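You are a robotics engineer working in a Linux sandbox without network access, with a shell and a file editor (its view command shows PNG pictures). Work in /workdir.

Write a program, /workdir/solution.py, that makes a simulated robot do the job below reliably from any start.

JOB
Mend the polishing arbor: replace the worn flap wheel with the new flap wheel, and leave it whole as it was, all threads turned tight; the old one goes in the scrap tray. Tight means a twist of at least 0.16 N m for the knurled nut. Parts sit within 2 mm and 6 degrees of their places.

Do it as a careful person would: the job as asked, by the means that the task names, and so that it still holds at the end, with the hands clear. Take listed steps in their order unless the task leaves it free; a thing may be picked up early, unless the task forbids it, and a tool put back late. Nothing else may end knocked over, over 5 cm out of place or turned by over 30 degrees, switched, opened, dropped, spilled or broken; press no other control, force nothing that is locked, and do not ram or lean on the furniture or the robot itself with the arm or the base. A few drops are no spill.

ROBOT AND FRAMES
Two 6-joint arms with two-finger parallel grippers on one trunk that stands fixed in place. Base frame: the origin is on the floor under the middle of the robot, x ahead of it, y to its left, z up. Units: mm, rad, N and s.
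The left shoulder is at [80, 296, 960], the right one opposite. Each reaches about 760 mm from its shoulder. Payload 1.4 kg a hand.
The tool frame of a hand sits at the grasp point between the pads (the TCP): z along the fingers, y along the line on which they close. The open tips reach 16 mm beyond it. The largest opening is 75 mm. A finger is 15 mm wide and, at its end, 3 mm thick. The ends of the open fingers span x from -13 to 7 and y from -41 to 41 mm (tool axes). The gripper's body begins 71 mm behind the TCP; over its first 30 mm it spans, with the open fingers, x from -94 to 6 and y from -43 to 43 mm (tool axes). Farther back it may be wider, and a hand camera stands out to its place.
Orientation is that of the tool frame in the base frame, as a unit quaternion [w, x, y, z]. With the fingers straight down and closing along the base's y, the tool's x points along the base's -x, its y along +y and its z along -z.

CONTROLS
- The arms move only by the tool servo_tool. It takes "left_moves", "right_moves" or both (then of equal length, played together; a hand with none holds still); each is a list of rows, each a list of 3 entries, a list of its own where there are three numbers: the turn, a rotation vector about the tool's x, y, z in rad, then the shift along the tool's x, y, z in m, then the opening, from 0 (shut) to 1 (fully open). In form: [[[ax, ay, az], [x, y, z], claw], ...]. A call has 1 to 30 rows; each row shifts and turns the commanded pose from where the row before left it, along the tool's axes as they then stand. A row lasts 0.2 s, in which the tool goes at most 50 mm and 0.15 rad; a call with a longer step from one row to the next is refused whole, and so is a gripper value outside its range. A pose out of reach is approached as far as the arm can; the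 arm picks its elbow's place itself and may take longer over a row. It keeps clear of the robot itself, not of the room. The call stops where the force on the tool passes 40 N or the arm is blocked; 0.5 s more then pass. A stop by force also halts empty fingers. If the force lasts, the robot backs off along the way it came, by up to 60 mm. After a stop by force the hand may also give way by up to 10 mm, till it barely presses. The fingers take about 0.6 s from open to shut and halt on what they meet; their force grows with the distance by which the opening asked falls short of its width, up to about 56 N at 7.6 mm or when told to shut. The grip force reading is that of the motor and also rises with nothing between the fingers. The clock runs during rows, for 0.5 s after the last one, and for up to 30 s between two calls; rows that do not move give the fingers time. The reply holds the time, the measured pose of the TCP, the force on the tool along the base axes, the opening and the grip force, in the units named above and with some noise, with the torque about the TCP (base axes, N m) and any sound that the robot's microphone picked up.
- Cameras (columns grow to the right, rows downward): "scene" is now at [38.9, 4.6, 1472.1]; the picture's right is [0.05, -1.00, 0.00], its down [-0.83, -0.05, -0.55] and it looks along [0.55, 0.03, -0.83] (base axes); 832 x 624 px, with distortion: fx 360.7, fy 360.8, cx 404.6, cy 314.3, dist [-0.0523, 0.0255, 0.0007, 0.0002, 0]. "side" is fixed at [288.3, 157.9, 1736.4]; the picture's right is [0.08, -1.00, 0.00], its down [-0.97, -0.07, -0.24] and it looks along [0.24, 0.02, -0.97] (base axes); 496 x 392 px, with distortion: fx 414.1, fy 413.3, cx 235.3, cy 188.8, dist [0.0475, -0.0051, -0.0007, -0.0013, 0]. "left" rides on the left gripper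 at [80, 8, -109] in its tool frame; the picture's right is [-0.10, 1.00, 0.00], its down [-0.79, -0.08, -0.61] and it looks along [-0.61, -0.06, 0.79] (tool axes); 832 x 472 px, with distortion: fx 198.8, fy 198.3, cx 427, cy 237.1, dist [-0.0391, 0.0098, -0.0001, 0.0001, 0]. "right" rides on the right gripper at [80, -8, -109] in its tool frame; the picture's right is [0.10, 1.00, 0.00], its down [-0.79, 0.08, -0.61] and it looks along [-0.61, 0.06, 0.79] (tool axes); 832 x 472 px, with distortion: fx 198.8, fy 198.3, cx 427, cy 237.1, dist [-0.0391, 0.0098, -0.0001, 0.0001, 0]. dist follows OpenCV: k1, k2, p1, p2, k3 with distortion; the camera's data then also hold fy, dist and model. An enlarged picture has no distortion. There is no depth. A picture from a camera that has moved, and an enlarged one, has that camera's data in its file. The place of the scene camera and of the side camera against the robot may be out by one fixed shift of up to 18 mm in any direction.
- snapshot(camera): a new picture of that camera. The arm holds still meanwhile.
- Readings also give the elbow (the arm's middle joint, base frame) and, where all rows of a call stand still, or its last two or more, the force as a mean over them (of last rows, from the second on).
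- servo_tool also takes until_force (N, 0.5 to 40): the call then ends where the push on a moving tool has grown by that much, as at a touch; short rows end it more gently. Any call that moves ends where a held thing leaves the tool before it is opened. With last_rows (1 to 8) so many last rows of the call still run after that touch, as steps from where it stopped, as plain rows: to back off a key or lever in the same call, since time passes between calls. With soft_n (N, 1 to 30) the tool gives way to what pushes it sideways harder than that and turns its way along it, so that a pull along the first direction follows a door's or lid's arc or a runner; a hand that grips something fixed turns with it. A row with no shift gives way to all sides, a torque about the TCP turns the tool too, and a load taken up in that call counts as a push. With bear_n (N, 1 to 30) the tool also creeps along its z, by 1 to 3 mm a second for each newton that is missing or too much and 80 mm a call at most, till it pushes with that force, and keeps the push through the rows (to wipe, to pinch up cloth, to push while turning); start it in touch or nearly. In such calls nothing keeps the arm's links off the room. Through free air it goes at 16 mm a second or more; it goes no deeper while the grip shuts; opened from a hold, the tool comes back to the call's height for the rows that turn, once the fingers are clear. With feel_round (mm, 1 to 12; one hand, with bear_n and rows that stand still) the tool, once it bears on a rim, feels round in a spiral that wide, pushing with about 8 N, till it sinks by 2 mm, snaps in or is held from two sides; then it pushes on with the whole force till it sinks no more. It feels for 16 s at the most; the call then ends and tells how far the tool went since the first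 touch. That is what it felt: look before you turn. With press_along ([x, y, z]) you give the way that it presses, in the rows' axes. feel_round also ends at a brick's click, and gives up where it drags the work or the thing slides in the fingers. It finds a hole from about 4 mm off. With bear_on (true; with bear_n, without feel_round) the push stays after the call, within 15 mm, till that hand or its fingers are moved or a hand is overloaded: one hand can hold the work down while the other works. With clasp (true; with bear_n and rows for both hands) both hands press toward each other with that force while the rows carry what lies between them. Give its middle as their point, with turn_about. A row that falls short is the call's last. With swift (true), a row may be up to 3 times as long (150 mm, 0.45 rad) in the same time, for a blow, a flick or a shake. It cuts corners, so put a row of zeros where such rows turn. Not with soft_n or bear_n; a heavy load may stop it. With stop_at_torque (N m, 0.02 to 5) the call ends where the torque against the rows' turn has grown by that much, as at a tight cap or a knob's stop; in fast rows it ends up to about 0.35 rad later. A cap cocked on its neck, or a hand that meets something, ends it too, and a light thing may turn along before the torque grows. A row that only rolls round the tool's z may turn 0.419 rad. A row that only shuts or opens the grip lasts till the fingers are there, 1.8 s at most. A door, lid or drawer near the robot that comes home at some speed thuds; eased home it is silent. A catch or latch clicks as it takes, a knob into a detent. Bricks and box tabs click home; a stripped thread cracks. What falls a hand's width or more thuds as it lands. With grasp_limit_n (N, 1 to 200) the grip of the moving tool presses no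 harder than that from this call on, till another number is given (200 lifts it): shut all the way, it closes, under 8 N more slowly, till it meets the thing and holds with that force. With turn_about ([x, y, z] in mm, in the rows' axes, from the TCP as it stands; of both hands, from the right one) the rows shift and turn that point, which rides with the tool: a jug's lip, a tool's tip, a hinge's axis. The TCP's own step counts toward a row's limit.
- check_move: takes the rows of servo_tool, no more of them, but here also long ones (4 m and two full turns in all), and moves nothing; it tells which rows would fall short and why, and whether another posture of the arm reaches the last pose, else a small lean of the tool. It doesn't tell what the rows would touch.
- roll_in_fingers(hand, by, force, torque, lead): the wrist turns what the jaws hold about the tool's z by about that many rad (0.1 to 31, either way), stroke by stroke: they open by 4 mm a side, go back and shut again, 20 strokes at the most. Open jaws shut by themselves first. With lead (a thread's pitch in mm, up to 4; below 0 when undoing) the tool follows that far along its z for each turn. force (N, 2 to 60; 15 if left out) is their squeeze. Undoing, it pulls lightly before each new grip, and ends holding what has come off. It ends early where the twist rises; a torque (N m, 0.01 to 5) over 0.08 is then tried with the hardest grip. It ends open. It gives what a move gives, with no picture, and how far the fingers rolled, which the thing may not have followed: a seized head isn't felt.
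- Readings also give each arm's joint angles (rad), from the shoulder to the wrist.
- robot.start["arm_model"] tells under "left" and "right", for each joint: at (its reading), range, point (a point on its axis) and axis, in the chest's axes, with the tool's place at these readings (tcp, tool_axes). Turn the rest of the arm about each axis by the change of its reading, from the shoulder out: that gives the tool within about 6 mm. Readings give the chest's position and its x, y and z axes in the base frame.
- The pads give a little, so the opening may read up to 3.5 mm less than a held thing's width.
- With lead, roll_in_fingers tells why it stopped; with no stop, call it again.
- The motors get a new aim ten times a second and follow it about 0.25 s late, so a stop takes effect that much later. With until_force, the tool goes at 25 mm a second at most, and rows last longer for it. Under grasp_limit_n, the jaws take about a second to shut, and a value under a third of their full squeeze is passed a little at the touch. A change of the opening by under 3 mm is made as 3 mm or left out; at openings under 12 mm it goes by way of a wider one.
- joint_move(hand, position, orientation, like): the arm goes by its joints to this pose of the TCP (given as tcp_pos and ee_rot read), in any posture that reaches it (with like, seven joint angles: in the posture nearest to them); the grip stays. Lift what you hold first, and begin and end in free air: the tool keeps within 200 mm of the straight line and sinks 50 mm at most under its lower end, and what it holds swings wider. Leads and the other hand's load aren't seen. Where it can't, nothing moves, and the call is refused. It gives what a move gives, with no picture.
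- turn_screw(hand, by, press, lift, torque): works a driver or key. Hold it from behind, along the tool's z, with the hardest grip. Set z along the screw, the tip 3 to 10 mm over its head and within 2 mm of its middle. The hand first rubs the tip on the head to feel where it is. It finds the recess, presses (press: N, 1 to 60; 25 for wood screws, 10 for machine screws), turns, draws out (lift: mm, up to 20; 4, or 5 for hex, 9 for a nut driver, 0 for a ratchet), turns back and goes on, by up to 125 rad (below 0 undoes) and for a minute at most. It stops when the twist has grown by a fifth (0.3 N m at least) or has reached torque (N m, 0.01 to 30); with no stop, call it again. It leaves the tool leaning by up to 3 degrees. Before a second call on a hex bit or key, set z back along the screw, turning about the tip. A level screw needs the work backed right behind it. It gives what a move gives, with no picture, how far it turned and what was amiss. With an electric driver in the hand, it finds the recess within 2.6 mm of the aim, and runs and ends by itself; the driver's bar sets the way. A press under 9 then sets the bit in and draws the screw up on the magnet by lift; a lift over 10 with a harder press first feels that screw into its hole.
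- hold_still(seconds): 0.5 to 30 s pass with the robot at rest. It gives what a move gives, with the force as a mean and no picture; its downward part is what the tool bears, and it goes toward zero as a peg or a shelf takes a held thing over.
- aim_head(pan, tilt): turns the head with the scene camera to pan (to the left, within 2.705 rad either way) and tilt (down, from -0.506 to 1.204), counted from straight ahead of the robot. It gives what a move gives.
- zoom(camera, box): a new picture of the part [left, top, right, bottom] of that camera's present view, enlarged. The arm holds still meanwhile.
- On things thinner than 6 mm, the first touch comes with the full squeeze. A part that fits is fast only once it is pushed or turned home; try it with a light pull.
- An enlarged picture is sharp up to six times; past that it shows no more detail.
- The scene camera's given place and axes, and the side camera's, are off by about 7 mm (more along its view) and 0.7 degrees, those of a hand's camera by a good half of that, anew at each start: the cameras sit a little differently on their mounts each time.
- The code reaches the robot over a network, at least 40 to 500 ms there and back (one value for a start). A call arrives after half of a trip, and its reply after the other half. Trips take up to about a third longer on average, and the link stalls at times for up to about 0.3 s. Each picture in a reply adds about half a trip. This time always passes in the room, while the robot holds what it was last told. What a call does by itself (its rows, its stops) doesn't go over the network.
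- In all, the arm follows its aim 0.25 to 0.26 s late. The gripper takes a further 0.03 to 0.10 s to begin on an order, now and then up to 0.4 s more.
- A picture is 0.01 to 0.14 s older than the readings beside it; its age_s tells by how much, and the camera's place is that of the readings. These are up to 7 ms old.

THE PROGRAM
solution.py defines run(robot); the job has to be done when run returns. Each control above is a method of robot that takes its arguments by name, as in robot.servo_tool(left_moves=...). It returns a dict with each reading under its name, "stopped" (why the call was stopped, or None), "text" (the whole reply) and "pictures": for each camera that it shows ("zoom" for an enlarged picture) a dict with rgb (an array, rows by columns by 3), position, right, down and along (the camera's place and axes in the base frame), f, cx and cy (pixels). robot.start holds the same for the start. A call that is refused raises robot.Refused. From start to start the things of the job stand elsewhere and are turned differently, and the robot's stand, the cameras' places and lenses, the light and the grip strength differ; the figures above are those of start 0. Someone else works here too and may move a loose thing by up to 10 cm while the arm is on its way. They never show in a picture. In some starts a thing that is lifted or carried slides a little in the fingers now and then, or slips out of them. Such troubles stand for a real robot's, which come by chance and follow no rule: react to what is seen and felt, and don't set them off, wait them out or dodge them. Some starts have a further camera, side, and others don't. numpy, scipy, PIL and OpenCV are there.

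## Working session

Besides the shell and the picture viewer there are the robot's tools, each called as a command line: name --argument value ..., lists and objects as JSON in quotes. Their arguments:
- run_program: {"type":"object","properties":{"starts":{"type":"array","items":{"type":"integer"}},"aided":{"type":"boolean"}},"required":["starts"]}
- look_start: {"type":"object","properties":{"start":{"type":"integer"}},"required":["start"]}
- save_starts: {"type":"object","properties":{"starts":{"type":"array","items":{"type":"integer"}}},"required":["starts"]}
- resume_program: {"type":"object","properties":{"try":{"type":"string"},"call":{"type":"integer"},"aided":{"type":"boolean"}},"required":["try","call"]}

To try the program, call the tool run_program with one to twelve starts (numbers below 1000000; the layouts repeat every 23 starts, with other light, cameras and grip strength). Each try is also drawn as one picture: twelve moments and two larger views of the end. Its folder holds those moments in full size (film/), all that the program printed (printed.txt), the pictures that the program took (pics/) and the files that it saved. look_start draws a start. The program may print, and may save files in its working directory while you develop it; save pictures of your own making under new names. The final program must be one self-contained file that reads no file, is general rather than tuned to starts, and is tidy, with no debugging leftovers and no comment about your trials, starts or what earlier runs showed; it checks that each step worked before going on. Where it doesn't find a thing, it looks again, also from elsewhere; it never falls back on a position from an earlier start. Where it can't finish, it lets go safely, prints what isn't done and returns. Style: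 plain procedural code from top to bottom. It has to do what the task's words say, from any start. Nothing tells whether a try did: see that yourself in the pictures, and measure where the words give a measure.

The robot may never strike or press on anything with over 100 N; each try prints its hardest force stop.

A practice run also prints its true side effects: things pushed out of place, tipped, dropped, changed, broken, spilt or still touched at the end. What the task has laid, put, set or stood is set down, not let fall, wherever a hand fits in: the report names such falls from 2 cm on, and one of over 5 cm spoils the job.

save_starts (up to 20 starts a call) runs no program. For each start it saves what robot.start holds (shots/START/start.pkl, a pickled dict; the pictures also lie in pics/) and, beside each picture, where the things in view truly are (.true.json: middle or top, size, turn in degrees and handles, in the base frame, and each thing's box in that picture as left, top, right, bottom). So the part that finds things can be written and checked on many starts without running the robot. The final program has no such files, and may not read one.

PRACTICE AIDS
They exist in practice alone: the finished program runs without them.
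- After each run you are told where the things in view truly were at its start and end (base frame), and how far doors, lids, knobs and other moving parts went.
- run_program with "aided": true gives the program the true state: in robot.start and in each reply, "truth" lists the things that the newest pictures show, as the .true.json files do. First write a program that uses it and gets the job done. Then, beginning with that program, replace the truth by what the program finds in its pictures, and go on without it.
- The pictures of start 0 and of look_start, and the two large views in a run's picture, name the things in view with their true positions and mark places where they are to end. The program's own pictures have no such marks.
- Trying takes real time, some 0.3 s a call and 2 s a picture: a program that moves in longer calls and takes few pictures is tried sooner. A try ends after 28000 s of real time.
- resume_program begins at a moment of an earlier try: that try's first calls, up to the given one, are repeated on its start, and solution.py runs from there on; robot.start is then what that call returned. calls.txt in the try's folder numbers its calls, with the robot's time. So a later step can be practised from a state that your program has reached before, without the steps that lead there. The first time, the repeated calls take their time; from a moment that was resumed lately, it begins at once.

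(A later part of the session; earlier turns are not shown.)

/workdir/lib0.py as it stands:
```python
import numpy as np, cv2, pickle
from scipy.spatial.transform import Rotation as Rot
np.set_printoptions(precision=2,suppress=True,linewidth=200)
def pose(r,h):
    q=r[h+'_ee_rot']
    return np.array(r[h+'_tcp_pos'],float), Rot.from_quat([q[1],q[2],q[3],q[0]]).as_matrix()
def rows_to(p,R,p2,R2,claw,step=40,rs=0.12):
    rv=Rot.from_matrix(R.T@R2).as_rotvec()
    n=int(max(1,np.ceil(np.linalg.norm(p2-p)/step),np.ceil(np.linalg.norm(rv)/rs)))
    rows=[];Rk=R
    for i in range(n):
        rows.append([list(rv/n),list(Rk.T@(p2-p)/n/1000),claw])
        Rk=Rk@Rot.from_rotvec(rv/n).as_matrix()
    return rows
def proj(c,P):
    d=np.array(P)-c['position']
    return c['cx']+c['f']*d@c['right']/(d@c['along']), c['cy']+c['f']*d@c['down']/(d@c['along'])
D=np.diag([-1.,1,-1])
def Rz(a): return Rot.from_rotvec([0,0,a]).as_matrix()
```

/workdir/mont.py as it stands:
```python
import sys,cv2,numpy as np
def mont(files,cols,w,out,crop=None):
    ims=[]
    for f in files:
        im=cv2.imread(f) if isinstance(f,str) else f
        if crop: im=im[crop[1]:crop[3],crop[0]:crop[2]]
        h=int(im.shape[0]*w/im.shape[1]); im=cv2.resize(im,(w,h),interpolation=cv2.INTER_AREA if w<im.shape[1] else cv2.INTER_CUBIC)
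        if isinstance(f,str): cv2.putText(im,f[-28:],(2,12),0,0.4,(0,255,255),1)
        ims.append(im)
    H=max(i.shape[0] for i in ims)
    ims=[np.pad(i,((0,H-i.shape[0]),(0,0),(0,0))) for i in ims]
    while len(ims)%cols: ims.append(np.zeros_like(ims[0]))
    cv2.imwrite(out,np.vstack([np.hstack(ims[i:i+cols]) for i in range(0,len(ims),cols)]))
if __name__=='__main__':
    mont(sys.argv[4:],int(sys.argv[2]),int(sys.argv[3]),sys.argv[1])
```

run_program --starts '[0,1,2]' --aided true

```text
start 0: the program ran to its end; ended at 110 s after 107 calls; force stops 0; side effects: none; picture: runs/004_start0/film.png
truly, at the start (base frame, mm): polishing arbor middle [451.0, 165.0, 804.0], turned -92.0 degrees; new flap wheel middle [591.0, 58.0, 755.0], turned 146.0 degrees; fleece wheel middle [451.0, 165.0, 832.0], turned -92.0 degrees; arbor flange middle [451.0, 165.0, 847.0], turned -92.0 degrees; knurled nut middle [451.0, 165.0, 861.0], turned -92.0 degrees; worn flap wheel middle [451.0, 165.0, 807.0], turned -92.0 degrees; scrap tray top [535.0, -110.0, 744.0], turned -90.0 degrees; scrap tray middle [535.0, -110.0, 757.0], turned -90.0 degrees; small flap wheel middle [555.0, -260.0, 750.0], turned -103.0 degrees
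truly, at the end (base frame, mm): polishing arbor middle [451.0, 165.0, 804.0], turned -92.0 degrees; new flap wheel middle [591.0, 58.0, 755.0], turned 146.0 degrees; fleece wheel middle [451.0, 165.0, 832.0], turned -92.0 degrees; arbor flange middle [451.0, 165.0, 847.0], turned -92.0 degrees; knurled nut middle [451.0, 165.0, 861.0], turned -92.0 degrees; worn flap wheel middle [451.0, 165.0, 807.0], turned -92.0 degrees; scrap tray top [535.0, -110.0, 744.0], turned -90.0 degrees; scrap tray middle [535.0, -110.0, 757.0], turned -90.0 degrees; leaflet middle [825.0, 158.0, 873.0], turned -91.0 degrees; small flap wheel middle [555.0, -260.0, 750.0], turned -103.0 degrees; polishing compound bar middle [475.0, 580.0, 750.0], turned -79.0 degrees
5.] [ 0.6 -2.6  2.7] [-0.23 -0.46  0.11] [0.7, -0.4, -0.2] [0.01, 0.02, 0.05] None
79.0 [451. 173. 915.] [ 0.3 -2.2  2. ] [-0.23 -0.23  0.  ] [0.0, -0.8, 0.6] [0.01, 0.0, 0.01] None
80.7 [451. 172. 915.] [ 0.  -0.9  2.3] [-0.11 -0.23  0.  ] [2.4, -1.2, 0.6] [-0.03, 0.0, 0.04] None
81.7 [451. 171. 915.] [-0.1 -0.2  1.9] [-0.11 -0.11  0.  ] [-5.3, 1.3, -1.6] [0.0, 0.03, 0.0] None
82.8 [451. 170. 915.] [-0.1 -0.1  2. ] [-0.23 -0.23 -0.11] [-3.6, 0.1, -0.9] [-0.02, -0.05, -0.01] None
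83.9 [451. 169. 915.] [0.1 0.6 2.1] [-0.23 -0.23 -0.11] [-5.4, 1.9, -1.2] [-0.01, -0.05, -0.03] None
85.5 [451. 168. 915.] [0.2 1.4 1.6] [-0.23 -0.23 -0.11] [-5.4, 1.4, -1.0] [-0.03, -0.03, -0.03] None
86.7 [451. 167. 915.] [0.7 1.8 2.1] [-0.23 -0.34 -0.11] [-5.8, 2.8, -2.0] [-0.01, 0.01, -0.04] None
87.7 [451. 166. 915.] [1.1 1.8 2.5] [-0.23 -0.46  0.  ] [-3.3, 1.1, -0.6] [0.0, -0.07, -0.04] None
88.9 [451. 165. 915.] [0.4 2.2 2.4] [-0.23 -0.34 -0.11] [-4.4, 1.8, -1.1] [0.03, -0.02, 0.0] None
90.5 [451. 164. 915.] [1.1 2.6 2.9] [-0.23 -0.34 -0.11] [-5.7, 1.8, -2.2] [0.0, -0.03, -0.04] None
91.6 [451. 163. 915.] [1.9 1.9 3.2] [-0.23 -0.34 -0.11] [-5.4, 2.0, -1.5] [0.0, -0.04, -0.03] None
92.7 [451. 162. 915.] [1.9 2.3 3.3] [-0.34 -0.34 -0.11] [-4.9, 2.3, -0.6] [-0.02, 0.0, -0.04] None
93.8 [451. 161. 915.] [1.6 2.3 3.3] [-0.34 -0.46 -0.11] [-3.1, 0.2, -1.3] [0.0, -0.01, -0.03] None
95.5 [451. 160. 915.] [0.8 1.7 2.7] [-0.23 -0.34 -0.11] [-5.9, 2.5, -1.5] [-0.03, -0.05, -0.03] None
96.5 [451. 159. 915.] [0.9 2.6 2.8] [-0.23 -0.34 -0.11] [-4.9, 2.4, -1.1] [0.0, -0.03, -0.03] None
97.6 [451. 158. 915.] [1.3 2.1 3.2] [-0.23 -0.34 -0.11] [-4.7, 3.4, -2.5] [-0.01, -0.02, -0.02] None
98.7 [451. 157. 915.] [1.1 2.1 3.3] [-0.34 -0.34 -0.11] [-3.9, 1.5, -0.3] [0.01, -0.05, -0.02] None
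100.5 [451. 165. 975.] [ -2.4  -2.7 -16.6] [-0.23 -0.23  0.11] [-5.6, 2.1, -3.3] [0.01, -0.02, 0.03] None
102.2 [451. 165. 965.] [ -0.5  -2.7 -15.2] [-0.23 -0.46  0.11] [0.5, -0.9, 2.1] [0.05, 0.08, 0.05] None
103.5 [451. 165. 955.] [ -0.3  -3.  -16.5] [-0.23 -0.11  0.11] [6.9, -2.0, 2.4] [0.02, 0.07, 0.03] None
105.4 [451. 165. 945.] [ -0.3  -3.  -19.5] [0.   0.23 0.11] [8.4, -2.8, 2.2] [0.07, 0.02, 0.04] None
106.5 [451. 165. 935.] [ -0.3  -4.1 -19.9] [0.   0.34 0.  ] [4.6, -1.7, 1.8] [0.03, 0.05, -0.01] None
108.2 [451. 165. 925.] [ -0.9  -3.5 -22.2] [0.   0.34 0.  ] [4.4, -1.8, 1.6] [0.06, 0.04, 0.0] None
109.3 [451. 165. 915.] [ -0.5  -3.9 -22.2] [0.   0.34 0.  ] [0.3, 0.4, -0.2] [0.03, 0.04, -0.01] None

start 1: the program ran to its end; ended at 83 s after 107 calls; force stops 0; side effects: none; picture: runs/004_start1/film.png
truly, at the start (base frame, mm): polishing arbor middle [423.0, 26.0, 804.0], turned -60.0 degrees; new flap wheel middle [448.0, 157.0, 755.0], turned -41.0 degrees; fleece wheel middle [423.0, 26.0, 832.0], turned -60.0 degrees; arbor flange middle [423.0, 26.0, 847.0], turned -60.0 degrees; knurled nut middle [423.0, 26.0, 861.0], turned -60.0 degrees; worn flap wheel middle [423.0, 26.0, 807.0], turned -60.0 degrees; scrap tray top [598.0, -124.0, 744.0], turned -45.0 degrees; leaflet middle [575.0, 290.0, 873.0], turned -41.0 degrees; scrap tray middle [598.0, -124.0, 757.0], turned -45.0 degrees
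truly, at the end (base frame, mm): polishing arbor middle [423.0, 26.0, 804.0], turned -60.0 degrees; new flap wheel middle [448.0, 157.0, 755.0], turned -41.0 degrees; fleece wheel middle [423.0, 26.0, 832.0], turned -60.0 degrees; arbor flange middle [423.0, 26.0, 847.0], turned -60.0 degrees; knurled nut middle [423.0, 26.0, 861.0], turned -60.0 degrees; worn flap wheel middle [423.0, 26.0, 807.0], turned -60.0 degrees; scrap tray top [598.0, -124.0, 744.0], turned -45.0 degrees; leaflet middle [575.0, 290.0, 873.0], turned -41.0 degrees; scrap tray middle [598.0, -124.0, 757.0], turned -45.0 degrees
[423.  34. 915.] [-30.9  31.2   9.7] [-0.11 -0.23  0.11] [2.7, -2.4, 1.3] [0.03, 0.0, 0.06] None
61.8 [423.  33. 915.] [-31.9  32.2   8.7] [0.   0.   0.11] [1.6, -1.4, 0.8] [-0.01, 0.02, 0.02] None
62.6 [423.  32. 915.] [-32.2  33.4   8.5] [0.   0.11 0.11] [-5.1, 2.5, -2.3] [-0.01, 0.0, 0.02] None
63.5 [423.  31. 915.] [-32.   33.7   9.5] [-0.11 -0.11  0.  ] [-3.9, 1.4, -2.4] [0.01, -0.04, -0.04] None
64.4 [423.  30. 915.] [-31.8  34.2   9.6] [-0.11 -0.23  0.  ] [-0.5, 0.5, -0.3] [-0.02, -0.03, 0.03] None
65.5 [423.  29. 915.] [-31.8  34.6  10.3] [-0.23 -0.34 -0.11] [-4.7, 3.9, -1.9] [0.02, -0.04, -0.07] None
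66.3 [423.  28. 915.] [-30.9  34.8  11.2] [-0.34 -0.57 -0.11] [-6.5, 4.1, -1.9] [-0.01, -0.02, 0.02] None
67.2 [423.  27. 915.] [-30.7  35.3  11.5] [-0.46 -0.46 -0.11] [-5.0, 2.9, -1.5] [0.0, -0.01, -0.03] None
68.1 [423.  26. 915.] [-30.5  35.9  11.5] [-0.46 -0.46 -0.11] [-3.4, 1.5, -1.1] [-0.01, 0.0, -0.02] None
69.2 [423.  25. 915.] [-30.5  36.8  11.5] [-0.46 -0.46 -0.11] [-3.2, 2.9, -1.7] [-0.02, -0.04, -0.03] None
70.1 [423.  24. 915.] [-31.1  37.1  11.8] [-0.46 -0.46  0.  ] [-4.4, 3.1, -1.3] [-0.04, -0.02, -0.03] None
70.9 [423.  23. 915.] [-32.2  35.8  11.7] [-0.46 -0.46 -0.11] [-3.1, 3.1, -1.4] [-0.03, -0.02, -0.03] None
71.8 [423.  22. 915.] [-32.8  36.3  11.9] [-0.23 -0.46 -0.11] [-4.8, 3.4, -1.7] [0.0, -0.03, -0.03] None
72.9 [423.  21. 915.] [-32.8  35.2  11.8] [-0.34 -0.46  0.  ] [-3.9, 3.7, -1.4] [-0.02, -0.01, -0.03] None
73.8 [423.  20. 915.] [-32.3  35.4  12.4] [-0.34 -0.46  0.  ] [-4.6, 4.2, -2.2] [-0.05, -0.01, 0.01] None
74.6 [423.  19. 915.] [-32.4  35.5  11.9] [-0.34 -0.46  0.  ] [-5.0, 4.3, -1.9] [-0.01, -0.02, -0.04] None
75.5 [423.  18. 915.] [-31.6  35.8  11.3] [-0.34 -0.46  0.  ] [-4.4, 4.6, -1.2] [-0.01, -0.05, -0.04] None
76.8 [423.  26. 975.] [-25.3  26.9  -3.2] [-1.95 -2.98  0.  ] [-6.2, 4.0, -2.7] [-0.17, -0.25, 0.0] None
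77.9 [423.  26. 965.] [-32.8  31.7  -4.8] [-0.46 -0.69  0.11] [3.8, -2.4, 1.1] [-0.05, 0.01, 0.01] None
78.8 [423.  26. 955.] [-34.   32.6  -8.5] [0.   0.   0.11] [5.5, -3.7, 2.2] [-0.01, 0.02, 0.01] None
79.8 [423.  26. 945.] [-34.4  32.6  -8.1] [0.   0.   0.11] [4.0, -2.4, 0.9] [0.0, 0.04, 0.0] None
80.7 [423.  26. 935.] [-34.   32.3  -8.1] [0.   0.   0.11] [5.3, -3.5, 1.1] [0.04, 0.0, -0.02] None
81.8 [423.  26. 925.] [-34.1  32.3  -7.9] [-0.11 -0.11  0.11] [7.1, -5.1, 1.1] [0.02, 0.06, 0.01] None
82.7 [423.  26. 915.] [-33.8  31.6  -6.9] [-0.23 -0.23  0.11] [4.3, -2.6, 0.6] [0.03, 0.06, 0.04] None

start 2: the program ran to its end; ended at 80 s after 107 calls; force stops 0; side effects: none; picture: runs/004_start2/film.png
truly, at the start (base frame, mm): polishing arbor middle [527.0, 174.0, 804.0], turned -69.0 degrees; new flap wheel middle [409.0, 75.0, 755.0], turned 91.0 degrees; fleece wheel middle [527.0, 174.0, 832.0], turned -69.0 degrees; arbor flange middle [527.0, 174.0, 847.0], turned -69.0 degrees; knurled nut middle [527.0, 174.0, 861.0], turned -69.0 degrees; worn flap wheel middle [527.0, 174.0, 807.0], turned -69.0 degrees; scrap tray top [435.0, -210.0, 744.0], turned -90.0 degrees; scrap tray middle [435.0, -210.0, 757.0], turned -90.0 degrees; polishing compound bar middle [375.0, 480.0, 750.0], turned -79.0 degrees; small flap wheel middle [455.0, -360.0, 750.0], turned -103.0 degrees; leaflet middle [728.0, 163.0, 873.0], turned -92.0 degrees
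truly, at the end (base frame, mm): polishing arbor middle [527.0, 174.0, 804.0], turned -69.0 degrees; new flap wheel middle [409.0, 75.0, 755.0], turned 91.0 degrees; fleece wheel middle [527.0, 174.0, 832.0], turned -69.0 degrees; arbor flange middle [527.0, 174.0, 847.0], turned -69.0 degrees; knurled nut middle [527.0, 174.0, 861.0], turned -69.0 degrees; worn flap wheel middle [527.0, 174.0, 807.0], turned -69.0 degrees; scrap tray top [435.0, -210.0, 744.0], turned -90.0 degrees; leaflet middle [728.0, 163.0, 873.0], turned -92.0 degrees; small flap wheel middle [455.0, -360.0, 750.0], turned -103.0 degrees; polishing compound bar middle [375.0, 480.0, 750.0], turned -79.0 degrees; scrap tray middle [435.0, -210.0, 757.0], turned -90.0 degrees
 [527. 182. 915.] [-85.5  19.7  22.7] [-0.11 -1.26  0.23] [0.2, -0.4, 0.8] [0.03, -0.01, 0.05] None
59.6 [527. 181. 915.] [-85.6  20.4  22.7] [-0.11 -1.26  0.23] [0.2, -0.9, 1.0] [-0.01, 0.03, 0.01] None
60.5 [527. 180. 915.] [-85.6  21.1  22.6] [-0.11 -1.26  0.23] [-0.4, 0.3, 1.0] [0.01, 0.02, 0.05] None
61.3 [527. 179. 915.] [-85.8  20.9  22.7] [-0.11 -1.26  0.  ] [0.8, -0.3, 0.8] [-0.02, 0.04, -0.01] None
62.1 [527. 178. 915.] [-85.8  22.2  22.7] [-0.11 -1.15  0.11] [0.0, 1.1, 0.5] [-0.01, 0.04, 0.0] None
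63.2 [527. 177. 915.] [-86.2  22.5  22.6] [-0.11 -1.15  0.  ] [-0.6, 0.6, 0.2] [0.03, -0.02, -0.04] None
64.0 [527. 176. 915.] [-86.2  23.5  22.5] [-0.11 -1.15  0.  ] [-3.7, 1.2, -0.5] [-0.02, -0.01, -0.02] None
64.8 [527. 175. 915.] [-86.3  24.1  22.5] [-0.11 -1.15  0.  ] [-3.2, 1.4, -0.1] [0.0, 0.0, -0.03] None
65.7 [527. 174. 915.] [-86.8  23.7  22.3] [-0.11 -1.15  0.  ] [-5.2, 1.3, -1.7] [0.01, -0.01, -0.03] None
66.7 [527. 173. 915.] [-87.   23.4  22.6] [-0.11 -1.15  0.  ] [-5.4, 1.4, -1.4] [-0.03, -0.04, -0.02] None
67.5 [527. 172. 915.] [-86.2  23.4  21.8] [-0.11 -1.15  0.  ] [-0.7, 1.0, -1.0] [-0.01, -0.07, -0.02] None
68.3 [527. 171. 915.] [-86.2  24.1  21.8] [-0.11 -1.15  0.  ] [-4.1, 2.4, -1.2] [-0.02, -0.04, -0.06] None
69.2 [527. 170. 915.] [-86.1  23.8  22.2] [-0.11 -1.15  0.  ] [-5.8, 1.8, -0.8] [-0.02, -0.06, -0.07] None
70.2 [527. 169. 915.] [-86.3  23.5  22.1] [-0.11 -1.15 -0.11] [-5.1, 2.1, -2.0] [-0.01, -0.02, -0.01] None
71.1 [527. 168. 915.] [-86.2  24.4  22.1] [-0.11 -1.15 -0.11] [-4.6, 1.9, -1.6] [-0.02, -0.03, 0.0] None
71.9 [527. 167. 915.] [-86.8  23.9  22.2] [-0.11 -1.15 -0.11] [-4.4, 1.4, -2.5] [-0.01, -0.02, -0.03] None
72.8 [527. 166. 915.] [-86.8  23.7  21.9] [-0.11 -1.15 -0.11] [-7.5, 2.4, -2.5] [-0.02, -0.02, -0.03] None
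74.0 [527. 174. 975.] [-74.7  15.4   2. ] [-0.92 -4.13  0.11] [-8.8, 1.6, -4.2] [-0.08, -0.32, 0.0] None
75.0 [527. 174. 965.] [-82.8  17.4   1.3] [-0.23 -1.49  0.11] [3.1, -1.5, 1.9] [-0.06, -0.06, 0.02] None
75.9 [527. 174. 955.] [-87.1  18.6  -0.8] [0.23 0.   0.11] [4.7, -3.1, 2.2] [0.04, 0.11, 0.06] None
76.9 [527. 174. 945.] [-87.4  18.5  -1.7] [0.23 0.34 0.11] [2.1, -0.3, 0.8] [0.02, 0.03, 0.03] None
77.9 [527. 174. 935.] [-87.7  18.4  -0.4] [0.23 0.23 0.11] [8.6, -1.9, 1.9] [-0.01, 0.03, -0.01] None
79.0 [527. 174. 925.] [-87.4  18.6  -1.3] [0.23 0.23 0.11] [4.2, -1.6, 1.5] [0.0, 0.06, 0.05] None
79.8 [527. 174. 915.] [-86.7  18.5  -0.4] [0.23 0.11 0.11] [7.8, -2.2, 0.5] [0.03, 0.06, 0.02] None
```

```bash
cd /workdir; cat > kin.py <<'E'
import numpy as np
from scipy.spatial.transform import Rotation as Rot
IDX=[0,1,3,4,5,6]
class Arm:
    def __init__(s,m,chest=np.array([0,0,960.])):
        s.at=np.array(m['at'])[IDX]; s.rng=np.array(m['range'])[IDX]
        s.pt=np.array(m['point'])[IDX]+chest; a=np.array(m['axis'])[IDX]; s.ax=a/np.linalg.norm(a,axis=1)[:,None]
        s.p=np.array(m['tcp'])+chest; s.R=Rot.from_matrix(np.array(m['tool_axes']).T).as_matrix()
    def fk(s,q,jac=False):
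        R=np.eye(3);t=np.zeros(3);A=[];P=[]
        for i in range(6):
            A.append(R@s.ax[i]);P.append(R@s.pt[i]+t)
            Ri=Rot.from_rotvec(s.ax[i]*(q[i]-s.at[i])).as_matrix()
            t=t+R@(s.pt[i]-Ri@s.pt[i]);R=R@Ri
        p=R@s.p+t
        if jac:
            A=np.array(A);P=np.array(P)
            return p,R@s.R,np.vstack([np.cross(A,p-P).T,A.T])
        return p,R@s.R
    def ik(s,p,R,q=None):
        q=s.at.copy() if q is None else q.copy()
        for i in range(60):
            p1,R1,J=s.fk(q,True)
            e=np.r_[p-p1,Rot.from_matrix(R@R1.T).as_rotvec()*200]
            if np.linalg.norm(e)<1e-3: return q,True
            J[3:]*=200
            d=np.linalg.solve(J.T@J+np.eye(6)*4,J.T@e)
            q+=d*min(1,0.3/np.abs(d).max())
        return q,False
E
cat > t1.py <<'E'
from lib0 import *; from kin import *
L=pickle.load(open('runs/004_start0/log.pkl','rb'))
a=Arm(L['model']['left'])
for e in L['log'][:22]:
    r=e['r'];q=np.array(r['left_joint angles'])[IDX];p,R=pose(r,'left');p1,R1=a.fk(q)
    qc,ok=a.ik(*e['cmd'],q)
    print(p1-p,np.degrees(Rot.from_matrix(R1@R.T).as_rotvec()),q,(q-qc)*1000,p-e['cmd'][0])
print(a.pt,a.ax)
for z in (750,800,850,880,900,920,950,1000):
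    s=''
    for rad in range(200,720,40):
        q,ok=a.ik(np.array([60+rad,300,z]),D)
        s+=' %d:%s'%(rad,'%.2f/%.2f'%(q[2],q[3]) if ok else 'x')
    print(z,s)
E
ls runs/004_start0 | head; python3 t1.py; head -c 1500 runs/004_start2/printed.txt
```

```text
calls.txt
film
film.png
log.pkl
pics
printed.txt
solution.py
[-0.19  0.34 -0.08] [ 0.06  0.07 -0.  ] [0.29 0.77 0.86 1.51 1.57 0.29] [-10.94 -28.07  42.63 -23.07  -4.74 -10.98] [-1.   4.4  1.4]
[-0.01  0.37 -0.18] [ 0.16 -0.02 -0.  ] [0.29 0.77 1.02 1.35 1.57 0.29] [-7.94  2.57  2.44 -0.51 -4.74 -7.98] [ 0.3  2.5 -1.3]
[-0.24  0.21 -0.22] [-0.01 -0.04 -0.  ] [0.29 0.86 0.85 1.42 1.57 0.29] [ -0.45 -25.42  29.02 -16.1   -4.74   1.51] [-1.1 -0.5  4. ]
[-0.11  0.12 -0.07] [ 0.13 -0.05 -0.  ] [0.29 0.78 1.02 1.35 1.57 0.29] [-7.94 16.57  2.44 -2.51 -4.74 -9.98] [ 0.2  2.9 -7. ]
[ 0.23  0.31 -0.2 ] [ 0.1   0.03 -0.  ] [0.3  0.69 1.18 1.28 1.57 0.3 ] [-12.53  13.62  -1.22  -4.91  -4.74 -12.56] [ 2.   3.9 -4.8]
[0.25 0.09 0.34] [-0.05 -0.14 -0.  ] [0.3  0.75 1.03 1.34 1.57 0.3 ] [ -2.94 -15.43  10.44  -9.51  -4.74  -0.98] [0.4 0.2 3.2]
[0.11 0.09 0.38] [ 0.06 -0.04 -0.  ] [0.26 0.75 1.08 1.33 1.57 0.26] [-0.49 11.54  7.73 -4.77 -4.74  1.48] [-1.5 -0.4 -6.6]
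[ 0.19 -0.07  0.05] [ 0.01 -0.02 -0.12] [0.29 0.76 1.02 1.35 1.57 0.29] [ -7.94 -10.43  -3.56  -4.51  -4.74  -7.98] [2.9 2.1 4.7]
[ 0.1   0.18 -0.52] [ 0.04 -0.03 -0.  ] [0.34 0.81 0.95 1.38 1.57 0.34] [ -5.31   2.51 -12.55   1.54  -4.74  -7.35] [2.7 0.7 2.3]
[ 0.05 -0.44  0.03] [-0.07 -0.07  0.  ] [0.31 0.8  1.   1.36 1.56 0.31] [  6.06  33.57 -24.56   8.49  -6.74   6.02] [ 0.8 -3.9 -7.7]
[ 0.62  0.36 -0.05] [ 0.04 -0.11 -0.  ] [0.3  0.79 0.94 1.42 1.57 0.31] [  4.06  19.44  10.26 -12.2   -4.74   6.02] [ -1.3  -3.  -10.2]
[0.21 0.24 0.16] [ 0.1  -0.08 -0.12] [0.3  0.79 0.99 1.36 1.57 0.3 ] [  4.06  26.57 -32.56  13.49  -4.74   4.02] [ 2.  -3.7 -3.2]
[-0.01 -0.36  0.18] [ 0.04 -0.03 -0.06] [0.3  0.79 1.04 1.32 1.57 0.3 ] [  3.06  26.39 -29.84  13.95  -4.74   4.02] [ 1.7 -2.5 -3.7]
[ 0.03 -0.06 -0.19] [ 0.08  0.   -0.  ] [0.3  0.79 1.02 1.35 1.57 0.3 ] [ 4.06 23.57 -3.56 -0.51 -4.74  4.02] [-1.  -2.4 -8.3]
[-0.09  0.06 -0.02] [ 0.06  0.04 -0.06] [0.26 0.72 1.12 1.31 1.56 0.75] [ 2.87 12.91 -1.64 -0.77 -6.74 -9.16] [-0.8 -1.9 -4.5]
[-0.17 -0.02  0.03] [0.05 0.09 0.05] [0.24 0.64 1.26 1.25 1.57 1.23] [ 4.18 10.94  3.1  -3.54 -4.74 -6.86] [-1.3 -2.1 -4.9]
[-0.28 -0.07 -0.03] [ 0.    0.11 -0.03] [0.26 0.7  1.13 1.31 1.57 0.76] [-2.13 -9.09  7.36 -2.77 -3.74  4.84] [-0.2  0.3  2. ]
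[ 0.21 -0.22  0.32] [ 0.05 -0.14 -0.  ] [0.29 0.76 1.03 1.35 1.57 0.31] [ -5.94 -10.43   3.44  -4.51  -1.74   8.02] [1.2 1.7 2.9]
[-0.35 -0.31  0.33] [-0.04 -0.01 -0.06] [ 0.34  0.77  1.01  1.36  1.57 -0.15] [-4.56 -6.02 -0.7  -1.78 -1.74  3.4 ] [1.6 1.4 2.1]
[ 0.3  -0.18  0.46] [-0.11 -0.12 -0.03] [ 0.39  0.75  1.07  1.33  1.57 -0.6 ] [-6.2  16.58 -7.86  0.77 -1.74  7.76] [ 1.   1.8 -5.3]
[0.27 0.24 0.48] [ 0.01 -0.04 -0.06] [0.3  0.77 1.01 1.36 1.57 0.29] [  1.06   3.57 -15.56   4.49  -1.74  -9.98] [ 1.8 -1.2  1.6]
[-0.42  0.36 -0.35] [ 0.11  0.18 -0.06] [0.3  0.77 1.01 1.36 1.57 0.29] [ 1.7   0.41 -4.65  2.73 -1.74 -7.33] [ 0.5 -1.1  1.3]
[[  60.   300.   919.1]
 [  79.7  296.4  960. ]
 [ 103.7  292.1 1222.9]
 [ 351.1  247.2 1242.5]
 [ 390.3  240.1 1168.6]
 [ 351.5  246.8 1133.2]] [[ 0.    0.   -1.  ]
 [ 0.18  0.98  0.  ]
 [ 0.18  0.98  0.  ]
 [ 0.18  0.98  0.  ]
 [ 0.98 -0.18  0.  ]
 [-0.    0.01  1.  ]]
750  200:2.48/0.30 240:2.30/0.38 280:2.12/0.46 320:1.92/0.55 360:1.70/0.66 400:1.45/0.78 440:1.14/0.94 480:0.66/1.18 520:x 560:x 600:x 640:x 680:x
800  200:2.42/0.54 240:2.25/0.58 280:2.07/0.64 320:1.88/0.72 360:1.66/0.81 400:1.40/0.92 440:1.09/1.07 480:0.54/1.33 520:x 560:x 600:x 640:x 680:x
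850  200:2.33/0.77 240:2.17/0.79 280:1.99/0.83 320:1.80/0.89 360:1.58/0.97 400:1.31/1.08 440:0.97/1.23 480:x 520:x 560:x 600:x 640:x 680:x
880  200:2.26/0.91 240:2.10/0.92 280:1.93/0.95 320:1.73/1.00 360:1.51/1.08 400:1.24/1.18 440:0.87/1.34 480:x 520:x 560:x 600:x 640:x 680:x
900  200:2.20/0.99 240:2.05/1.00 280:1.87/1.02 320:1.68/1.07 360:1.45/1.15 400:1.18/1.25 440:0.78/1.43 480:x 520:x 560:x 600:x 640:x 680:x
920  200:2.14/1.08 240:1.99/1.08 280:1.82/1.10 320:1.62/1.15 360:1.39/1.22 400:1.10/1.33 440:0.65/1.53 480:x 520:x 560:x 600:x 640:x 680:x
950  200:2.04/1.20 240:1.89/1.20 280:1.72/1.22 320:1.52/1.26 360:1.28/1.34 400:0.97/1.46 440:x 480:x 520:x 560:x 600:x 640:x 680:x
1000  200:1.85/1.40 240:1.70/1.40 280:1.52/1.42 320:1.31/1.46 360:1.04/1.55 400:0.59/1.73 440:x 480:x 520:x 560:x 600:x 640:x 680:x
3.9 [527. 174. 955.] [-75.9  21.1  20. ] [-0.46 -3.55 -0.11] [-7.6, 2.5, -3.3] [-0.07, -0.31, 0.01] None
4.9 [527. 174. 915.] [-85.6  23.4  15.9] [ 0.46  0.34 -0.23] [9.2, -1.7, 1.3] [0.05, 0.07, -0.03] None
6.0 [547. 174. 915.] [-86.3  21.1  23.4] [ 0.   -1.15  0.11] [-10.5, 1.8, -2.6] [0.02, -0.05, 0.0] None
6.9 [527. 174. 915.] [-86.1  23.3  15.2] [0.34 0.46 0.  ] [7.1, -2.0, 2.2] [0.0, 0.03, -0.02] None
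7.9 [507. 174. 915.] [-85.1  23.8  16.2] [ 0.34  0.23 -0.11] [6.5, -1.4, 1.3] [0.0, 0.08, -0.05] None
8.7 [527. 174. 915.] [-86.9  21.2  23.1] [ 0.   -1.26  0.11] [-6.6, 2.0, -2.7] [0.03, -0.09, 0.02] None
9.8 [527. 194. 915.] [-85.6  20.4  20.1] [ 0.23 -0.57  0.23] [4.2, -1.2, 2.2] [0.04, 0.0, 0.06] None
10.6 [527. 174. 915.] [-86.4  24.4  22.8] [ 0.11 -1.15  0.  ] [-7.6, 1.7, -2.1] [0.01, -0.03, -0.03] None
11.7 [527. 154. 915.] [-85.8  24.3  21.4] [ 0.   -1.15 -0.11] [-5.8, 2.2, -1.3] [0.01, -0.02, -0.02] None
12.5 [527. 174. 915.] [-85.5  20.1  17.3] [ 0.23 -0.11  0.11] [5.0, -1.5, 1.3] [0.02, 0.02, 0.1] None
13.6 [527. 174. 935.] [-86.1  20.6  17.2] [ 0.23 -0.46  0.11] [-3.7, 0.2, -2.6] [-0.03, -0.06, 0.04] None
14.4 [527. 174. 915.] [-86.1  21.2  17.7] [0.34 0.11 0.23] [6.4, -1.6, 0.9] [0.0, 0.03, 0.02] None
15.4 [527. 174. 903.] [-86.8  21.2  16.2] [0.34 0.34 0.23] [5.3, -2.0, 0.9] [0.01, 0.05, 0.0] None
16.3 [527. 174. 915.] [-88.6  21.6  11.6] [0.34 0.57 0.23] [-4.9, 0.8, -2.2] [0.02, -0.07, 0.04] None
18.1 [527. 174. 915.] [-86.5  21.4  15.7] [ 0.19  0.17 -0.52] 
```

```bash
cd /workdir
cat >> lib0.py <<'E'
def lean(yaw,tilt): return Rz(yaw)@Rot.from_rotvec([0,-tilt,0]).as_matrix()@D
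LOG=open('log.txt','w')
def log(*a): print(*a,file=LOG,flush=True)
E
cat lib0.py > solution.py; cat >> solution.py <<'E'
def run(robot):
    r=robot.start
    L=[]
    T={t['name']:np.array(t['centre']) for t in r['truth'] if 'centre' in t}
    A=T['polishing arbor']
    p,R=pose(r,'right'); 
    robot.servo_tool(right_moves=rows_to(p,R,np.array([250,-400,1000.]),D,1))
    cmd=list(pose(r,'left'))
    def go(p2,R2,claw=1,pic=False,**k):
        r=robot.servo_tool(left_moves=rows_to(cmd[0],cmd[1],np.array(p2,float),R2,claw,**k))
        cmd[0]=np.array(p2,float);cmd[1]=R2
        e={'cmd':(cmd[0].copy(),R2),'r':{k:v for k,v in r.items() if k not in('truth','pictures')}}
        if pic:
            e['pic']=robot.zoom(camera='left',box=[287,110,567,268])['pictures']['zoom']
        L.append(e)
        p,R=pose(r,'left')
        log(r['t'],cmd[0],p-cmd[0],np.degrees(Rot.from_matrix(R@R2.T).as_rotvec()),r['left_ft_force'],r['left_moment'],r['stopped'],[k for k in r if k not in robot.start])
    H=np.array([A[0],A[1],905])
    y0=np.arctan2(A[1]-300,A[0]-60)
    R0=lean(y0,np.radians(28))
    go(cmd[0],R0)
    go(H+[0,0,20],R0,pic=True)
    go(H,R0,pic=True)
    for ax in range(3):
        for d in (20,-20 if ax<2 else -12):
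            v=np.zeros(3);v[ax]=d
            go(H+Rz(y0)@v,R0); go(H,R0,pic=True)
    for a in (0.4,0.8,0.4,0,-0.4,-0.8,0):
        go(H,Rz(a)@R0,pic=True)
    for ax in range(3):
        for i in list(range(2,13,2))+list(range(10,-13,-2))+list(range(-10,1,2)):
            go(H+Rz(y0)[:,ax]*i,R0,pic=(abs(i)==12))
    pickle.dump({'log':L,'A':A,'model':robot.start['arm_model']},open('log.pkl','wb'))
E
```

```text
(no output)
```

run_program --starts '[5,6]' --aided true

```text
start 5: the program ran to its end; ended at 101 s after 116 calls; force stops 0; side effects: none; picture: runs/005_start5/film.png
truly, at the start (base frame, mm): polishing arbor middle [366.0, 136.0, 804.0], turned -34.0 degrees; new flap wheel middle [470.0, -5.0, 755.0], turned -124.0 degrees; fleece wheel middle [366.0, 136.0, 832.0], turned -34.0 degrees; arbor flange middle [366.0, 136.0, 847.0], turned -34.0 degrees; knurled nut middle [366.0, 136.0, 861.0], turned -34.0 degrees; worn flap wheel middle [366.0, 136.0, 807.0], turned -34.0 degrees; scrap tray top [385.0, -260.0, 744.0], turned -90.0 degrees; polishing compound bar middle [325.0, 430.0, 750.0], turned -79.0 degrees; scrap tray middle [385.0, -260.0, 757.0], turned -90.0 degrees
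truly, at the end (base frame, mm): polishing arbor middle [366.0, 136.0, 804.0], turned -34.0 degrees; new flap wheel middle [470.0, -5.0, 755.0], turned -124.0 degrees; fleece wheel middle [366.0, 136.0, 832.0], turned -34.0 degrees; arbor flange middle [366.0, 136.0, 847.0], turned -34.0 degrees; knurled nut middle [366.0, 136.0, 861.0], turned -34.0 degrees; worn flap wheel middle [366.0, 136.0, 807.0], turned -34.0 degrees; scrap tray top [385.0, -260.0, 744.0], turned -90.0 degrees; small flap wheel middle [405.0, -410.0, 750.0], turned -103.0 degrees; scrap tray middle [385.0, -260.0, 757.0], turned -90.0 degrees; polishing compound bar middle [325.0, 430.0, 750.0], turned -79.0 degrees; leaflet middle [696.0, -73.0, 873.0], turned -102.0 degrees

start 6: the program ran to its end; ended at 87 s after 116 calls; force stops 0; side effects: none; picture: runs/005_start6/film.png
truly, at the start (base frame, mm): polishing arbor middle [516.0, 34.0, 804.0], turned -77.0 degrees; new flap wheel middle [471.0, 253.0, 755.0], turned 8.0 degrees; fleece wheel middle [516.0, 34.0, 832.0], turned -77.0 degrees; arbor flange middle [516.0, 34.0, 847.0], turned -77.0 degrees; knurled nut middle [516.0, 34.0, 861.0], turned -77.0 degrees; worn flap wheel middle [516.0, 34.0, 807.0], turned -77.0 degrees; scrap tray top [485.0, -310.0, 744.0], turned -90.0 degrees; polishing compound bar middle [425.0, 380.0, 750.0], turned -79.0 degrees; scrap tray middle [485.0, -310.0, 757.0], turned -90.0 degrees
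truly, at the end (base frame, mm): polishing arbor middle [516.0, 34.0, 804.0], turned -77.0 degrees; new flap wheel middle [471.0, 253.0, 755.0], turned 8.0 degrees; fleece wheel middle [516.0, 34.0, 832.0], turned -77.0 degrees; arbor flange middle [516.0, 34.0, 847.0], turned -77.0 degrees; knurled nut middle [516.0, 34.0, 861.0], turned -77.0 degrees; worn flap wheel middle [516.0, 34.0, 807.0], turned -77.0 degrees; scrap tray top [485.0, -310.0, 744.0], turned -90.0 degrees; leaflet middle [775.0, -66.0, 873.0], turned -74.0 degrees; scrap tray middle [485.0, -310.0, 757.0], turned -90.0 degrees; small flap wheel middle [505.0, -460.0, 750.0], turned -103.0 degrees; polishing compound bar middle [425.0, 380.0, 750.0], turned -79.0 degrees
```

```bash
cd /workdir; cat > t1.py <<'E'
import os; os.chdir('/tmp')
import sys; sys.path.insert(0,'/workdir')
from lib0 import *; from kin import *
import matplotlib
E
python3 -c "import matplotlib; print(matplotlib.__version__)"; cat > t1.py <<'E'
from lib0 import *; from kin import *
L=pickle.load(open('runs/005_start6/log.pkl','rb'))
a=Arm(L['model']['left'])
np.set_printoptions(precision=1)
q0=None
for i,e in enumerate(L['log']):
    r=e['r'];q=np.array(r['left_joint angles'])[IDX];p,R=pose(r,'left');p1,R1,J=a.fk(q,True)
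    qc,ok=a.ik(*e['cmd'],q)
    if q0 is None or i==2:q0=qc;p0=e['cmd'][0]
    J[:3]/=1000
    tau=J.T@np.r_[r['left_ft_force'],r['left_moment']]
    Y=Rz(-np.arctan2(p0[1]-300,p0[0]-60))
    if i<46 and i>1 or i>70: print(i,np.round((qc-q0)*1000).astype(int),np.round((q-qc)*1000).astype(int),Y@(p-e['cmd'][0]),tau*10)
E
python3 t1.py
```

```text
2 [0 0 0 0 0 0] [  1 -19  -7   7   3   3] [ 0.9 -0.3 11.3] [ 0.5 -4.2  2.1  4.8  0.1  0.2]
3 [   0  109 -193   83    0    0] [  1 -20  24  -8   3   3] [-2.4 -0.3  3.6] [-3.6 17.8 30.7 25.4  1.4  0.1]
4 [0 0 0 0 0 0] [ 1 19 -7  3  3  3] [-0.4 -0.3 -7.4] [  1.4  -9.  -25.  -21.5  -0.2   0.4]
5 [  0 -93 158 -64   0   0] [ 3 13 -8  1  3  2] [ 0.8 -0.3 -3.8] [  2.1  -6.5 -21.6 -18.   -0.7   0.3]
6 [0 0 0 0 0 0] [  1 -23  23 -14   3   3] [-1.2 -0.5  5.1] [ 4.4 18.  32.2 24.1 -1.2  0.2]
7 [-41   2  -4   2 -19 -36] [  5 -16  15 -11   5   8] [ 0.  -2.6  4.2] [0.2 2.3 7.9 7.  0.2 0.7]
8 [0 0 0 0 0 0] [ -4 -14  11 -11  -7  -7] [0.2 1.5 4.1] [ 4.2  3.8 16.8 15.4 -1.5 -0.4]
9 [41  2 -4  2 19 36] [ -4 -16  16 -11  -9  -8] [-0.1  0.6  3.8] [-0.8  8.4 17.8 14.3 -0.1 -0.8]
10 [0 0 0 0 0 0] [  8 -12   9  -9   2   7] [ 0.3 -3.9  4.1] [ 4.3 -1.8 -0.4  0.6 -1.8  1.2]
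11 [  0  -1 -77  78   0   0] [  6 -11  21 -15   3   7] [-1.2 -2.8 -0.9] [ 0.1 16.9 21.4 13.5  0.3  0.2]
12 [0 0 0 0 0 0] [  4 -12   5  -2   3   7] [-0.3 -2.3  5.2] [ 4.3 -5.8  0.   3.3 -1.5  0.7]
13 [  0   4  40 -44   0   0] [  4 -16  -3   3   3   7] [ 1.7 -2.3  9.7] [  1.2 -11.2 -18.1 -12.5  -0.7   0.1]
14 [0 0 0 0 0 0] [  4 -11  19  -9   2   5] [-2.  -1.6  0. ] [ 3.6 12.8 24.5 19.1 -1.   0.9]
15 [ 31  30 -57  66 197 386] [ -2 -13  10  -5  -7  -7] [-0.7  0.4  3.8] [-1.6 12.5 24.1 19.1 -0.2 -2. ]
16 [  56  130 -248  272  363  794] [ -1 -17  16  -9  -3  -9] [-0.3  0.7  4. ] [-4.8 16.  26.4 21.8  0.4 -3.3]
17 [ 31  30 -57  66 197 386] [  1  15 -16  12   4   5] [-0.3 -0.5 -4.2] [ 5.9 -1.1  0.6  1.3 -1.5  0.7]
18 [0 0 0 0 0 0] [  3  16 -10   9   5   9] [-0.8 -1.  -5.5] [ 3.7  8.2 14.8 11.3 -0.8  1. ]
19 [ -31   30  -57   66 -197 -386] [  4 -13  13  -9   9  11] [-0.4 -1.1  2.8] [ 3.   6.1  8.9  6.2 -0.5  1.3]
20 [ -56  130 -249  272 -362 -794] [  6 -25  31 -19  12  10] [-1.5 -1.4  4.5] [-0.1 11.8 18.  14.3  0.5  2.4]
21 [0 0 0 0 0 0] [-3 10  2 -4 -5 -7] [-0.4  1.4 -6.1] [  3.3 -14.5 -25.2 -18.6  -1.4  -0.2]
22 [  0  10 -17   7   0   0] [ -3   2  19 -11  -7  -5] [-2.4  1.1 -6.3] [-1.4  4.7  4.1  1.7  0.4 -0.6]
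23 [  0  20 -35  15   0   0] [ -3  -6  19 -13  -7  -5] [-1.3  0.7 -1.6] [-5.5 12.2 13.9  8.2  1.6 -1. ]
24 [  0  31 -53  22   0   0] [ -3 -17  20 -13  -5  -3] [-0.8  0.2  2.6] [-2.1 11.  19.1 14.6  0.4 -0.7]
25 [  0  41 -72  30   0   0] [ -3 -22  23 -16  -5  -3] [-0.3  0.3  4.9] [-4.   6.1 17.1 15.3  1.1 -0.8]
26 [  0  52 -90  38   0   0] [ -3 -21  25 -17  -5  -3] [-0.5  0.6  4.2] [-4.7 16.7 26.3 19.4  1.  -0.8]
27 [   0   63 -110   47    0    0] [ -3 -21  23 -16  -5  -3] [-0.7  0.6  4.7] [-3.4 10.  20.2 16.8  1.2 -0.9]
28 [  0  52 -90  38   0   0] [ -3 -12   4  -7  -5  -3] [1.4 0.4 4.9] [ 5.6  1.   3.3  3.  -2.3 -0.1]
29 [  0  41 -72  30   0   0] [-3 -1 -5  0 -5 -3] [1.6 0.5 2.6] [  2.7  -8.9 -15.  -11.5  -1.   -0.1]
30 [  0  31 -53  22   0   0] [-3  7 -3  1 -5 -3] [ 0.2  0.5 -2.8] [ -1.4 -12.  -25.  -20.4   0.1  -0.5]
31 [  0  20 -35  15   0   0] [-1 15 -5  2 -5 -3] [ 0.1  0.4 -5.9] [  4.7  -6.2 -19.3 -17.4  -1.7  -0.3]
32 [  0  10 -17   7   0   0] [-1 14 -7  5 -5 -3] [-0.2  0.3 -5.3] [  3.7  -7.2 -18.2 -15.6  -1.3   0.1]
33 [0 0 0 0 0 0] [-1 10  0  0 -5 -3] [-0.3  0.2 -4.9] [ -0.  -11.9 -22.7 -17.6  -0.1  -0.3]
34 [  0 -10  17  -7   0   0] [-1 10  1 -2 -5 -3] [-0.7  0.1 -5.6] [  1.7  -7.7 -21.4 -18.2  -0.8   0.2]
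35 [  0 -20  34 -14   0   0] [-1 13 -4  2 -5 -3] [-0.2  0.4 -5.2] [ -1.6  -8.6 -18.  -14.1   0.4  -0.7]
36 [  0 -29  50 -21   0   0] [-1 13 -5  2 -5 -3] [-0.1  0.1 -5.8] [ -3.1  -4.3 -14.9 -13.    0.8  -0.7]
37 [  0 -39  66 -27   0   0] [-3 13 -3  2 -5 -3] [ 0.   0.2 -5.6] [ -1.8 -12.9 -22.9 -16.6   0.2  -0.2]
38 [  0 -48  82 -34   0   0] [-3 13 -5  2 -5 -3] [-0.1  0.6 -5.1] [ -1.5  -3.4 -13.8 -12.2   0.3  -0.2]
39 [  0 -57  98 -40   0   0] [-3 10 -1  0 -5 -3] [-0.5  0.4 -5.3] [  2.   -5.5 -16.7 -13.9  -1.   -0.2]
40 [  0 -48  82 -34   0   0] [-3  3 14 -5 -5 -3] [-2.4  0.4 -5.4] [-0.8 -1.8 -6.2 -5.4  0.1 -0.2]
41 [  0 -39  66 -27   0   0] [ -1  -5  20 -11  -5  -3] [-2.2 -0.  -2.9] [-0.7 18.5 28.8 19.6 -0.1 -0.6]
42 [  0 -29  50 -21   0   0] [ -1 -15  25 -16  -5  -3] [-1.8  0.2  0.6] [ 0.3  4.9 12.6 10.5 -0.4 -0.3]
43 [  0 -20  34 -14   0   0] [ -1 -20  18 -14  -5  -3] [-0.4  0.1  5.2] [-0.2  9.7 19.8 15.3 -0.2 -0.4]
44 [  0 -10  17  -7   0   0] [ -1 -18  20 -16  -5  -3] [-0.5  0.3  3.6] [-1.7  8.4 19.4 15.9  0.2 -0.8]
45 [0 0 0 0 0 0] [ -1 -19  19 -16  -5  -3] [-0.1 -0.2  3.8] [-5.   6.1 17.1 14.5  1.2 -1. ]
71 [  0  -1 -14  15   0   0] [ 4 -8  9 -6  2  5] [-0.4 -1.7  1.5] [ 1.8 10.3 16.5 12.  -0.4  0.7]
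72 [  0  -1 -22  23   0   0] [ 4 -8 15 -9  3  5] [-0.8 -1.8  0.4] [ 4.   9.  15.6 11.6 -1.4  0.7]
73 [  0  -2 -29  31   0   0] [  4  -7  10 -10   3   5] [-0.  -1.4  1.4] [-1.1  1.  -1.4 -2.1  0.3  0.4]
74 [  0  -2 -37  38   0   0] [  4  -7  16 -10   3   5] [-0.9 -1.4 -0.5] [ 2.6  6.6 12.4  9.7 -0.6  0.6]
75 [  0  -2 -44  46   0   0] [ 4 -7 15 -9  3  5] [-0.8 -1.8 -0.8] [-1.6 12.2 17.  11.5  0.4  0. ]
76 [  0  -2 -37  38   0   0] [ 3 -7  7 -1  3  5] [-0.7 -1.6  1.2] [-4.7 10.8 18.  13.5  1.6 -0.1]
77 [  0  -2 -29  31   0   0] [ 3 -7 -1  4  3  5] [-0.7 -1.6  3.2] [-0.4  6.1 11.4  9.   0.1  0.5]
78 [  0  -1 -22  23   0   0] [ 3 -8 -6 10  3  5] [-0.4 -1.5  5.2] [ 2.4 -2.4  2.5  4.2 -0.7  0.6]
79 [  0  -1 -14  15   0   0] [ 3 -8 -9  9  2  5] [ 0.7 -1.3  6.3] [ 4.1 -8.  -9.8 -5.9 -1.4  0.7]
80 [ 0  0 -7  8  0  0] [ 3 -8 -5  7  2  3] [-0.  -0.9  5.7] [  3.2  -7.8 -10.1  -6.3  -1.    0.5]
81 [0 0 0 0 0 0] [ 3 -9 -5  7  2  3] [ 0.2 -1.2  5.9] [-2.  -7.7 -7.3 -3.4  0.7 -0. ]
82 [ 0  1  7 -8  0  0] [  3 -10  -5   8   2   3] [ 0.3 -0.9  6.5] [ -2.7 -10.7 -11.3  -6.    1.   -0. ]
83 [  0   1  14 -15   0   0] [  3 -10  -9  11   2   3] [ 0.2 -1.   7.3] [ 2.1 -0.1  2.2  2.5 -0.9  0.7]
84 [  0   2  21 -22   0   0] [  3 -11 -15  12   2   3] [ 1.5 -1.1  9.4] [ 3.7 -5.8 -2.1  1.1 -1.   0.7]
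85 [  0   3  27 -30   0   0] [  3 -10 -18  12   2   3] [ 2.5 -1.1 10.4] [ 3.  -8.4 -7.7 -3.2 -0.5  0.6]
86 [  0   4  34 -37   0   0] [  3 -10 -16  12   2   3] [ 1.8 -0.8  9.8] [-1.  -7.8 -3.4  0.8  0.6 -0.1]
87 [  0   4  40 -45   0   0] [  3  -9 -21  17   2   3] [ 2.1 -0.8 10.5] [ 3.7 -6.4 -5.  -1.6 -1.1  0.7]
88 [  0   4  34 -37   0   0] [  1  -8 -15   9   2   3] [ 2.  -0.7  8.4] [ 8.1  1.5 10.2 10.  -2.5  1.1]
89 [  0   3  27 -30   0   0] [ 3 -8 -8  2  2  3] [ 2.1 -0.8  6.5] [ 3.6  1.1  6.6  6.4 -1.1  1. ]
90 [  0   2  21 -22   0   0] [ 3 -7 -1 -5  2  3] [ 2.  -0.7  4.6] [-1.   0.3  1.8  1.6  0.1  0.3]
91 [  0   1  14 -15   0   0] [ 3 -6  4 -6  2  3] [ 0.6 -0.9  2. ] [ 3.5  8.1 13.4  9.4 -1.   0.6]
92 [ 0  1  7 -8  0  0] [  3  -6  11 -10   2   3] [ 0.  -0.8  0. ] [-2.9  2.1  9.4  8.5  1.   0. ]
93 [0 0 0 0 0 0] [  3  -5  16 -14   2   3] [-0.3 -0.6 -1.3] [ 2.5  6.  10.2  7.5 -0.7  0.4]Traceback (most recent call last):
  File "<string>", line 1, in <module>
    import matplotlib; print(matplotlib.__version__)
    ^^^^^^^^^^^^^^^^^
ModuleNotFoundError: No module named 'matplotlib'
```

```bash
cd /workdir; ls runs/005_start6/pics | head -20 | tr '\n' ' '; python3 mont.py v/a.png 2 832 $(ls runs/005_start6/pics/*zoom.png | sed -n '1p;2p;10p;14p') $(ls runs/005_start5/pics/*zoom.png | sed -n '2p') runs/005_start6/film/05*
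```

```text
000_left.json 000_left.png 000_right.json 000_right.png 000_scene.json 000_scene.png 000_side.json 000_side.png 005_zoom.json 005_zoom.png 007_zoom.json 007_zoom.png 010_zoom.json 010_zoom.png 013_zoom.json 013_zoom.png 017_zoom.json 017_zoom.png 020_zoom.json 020_zoom.png 
```

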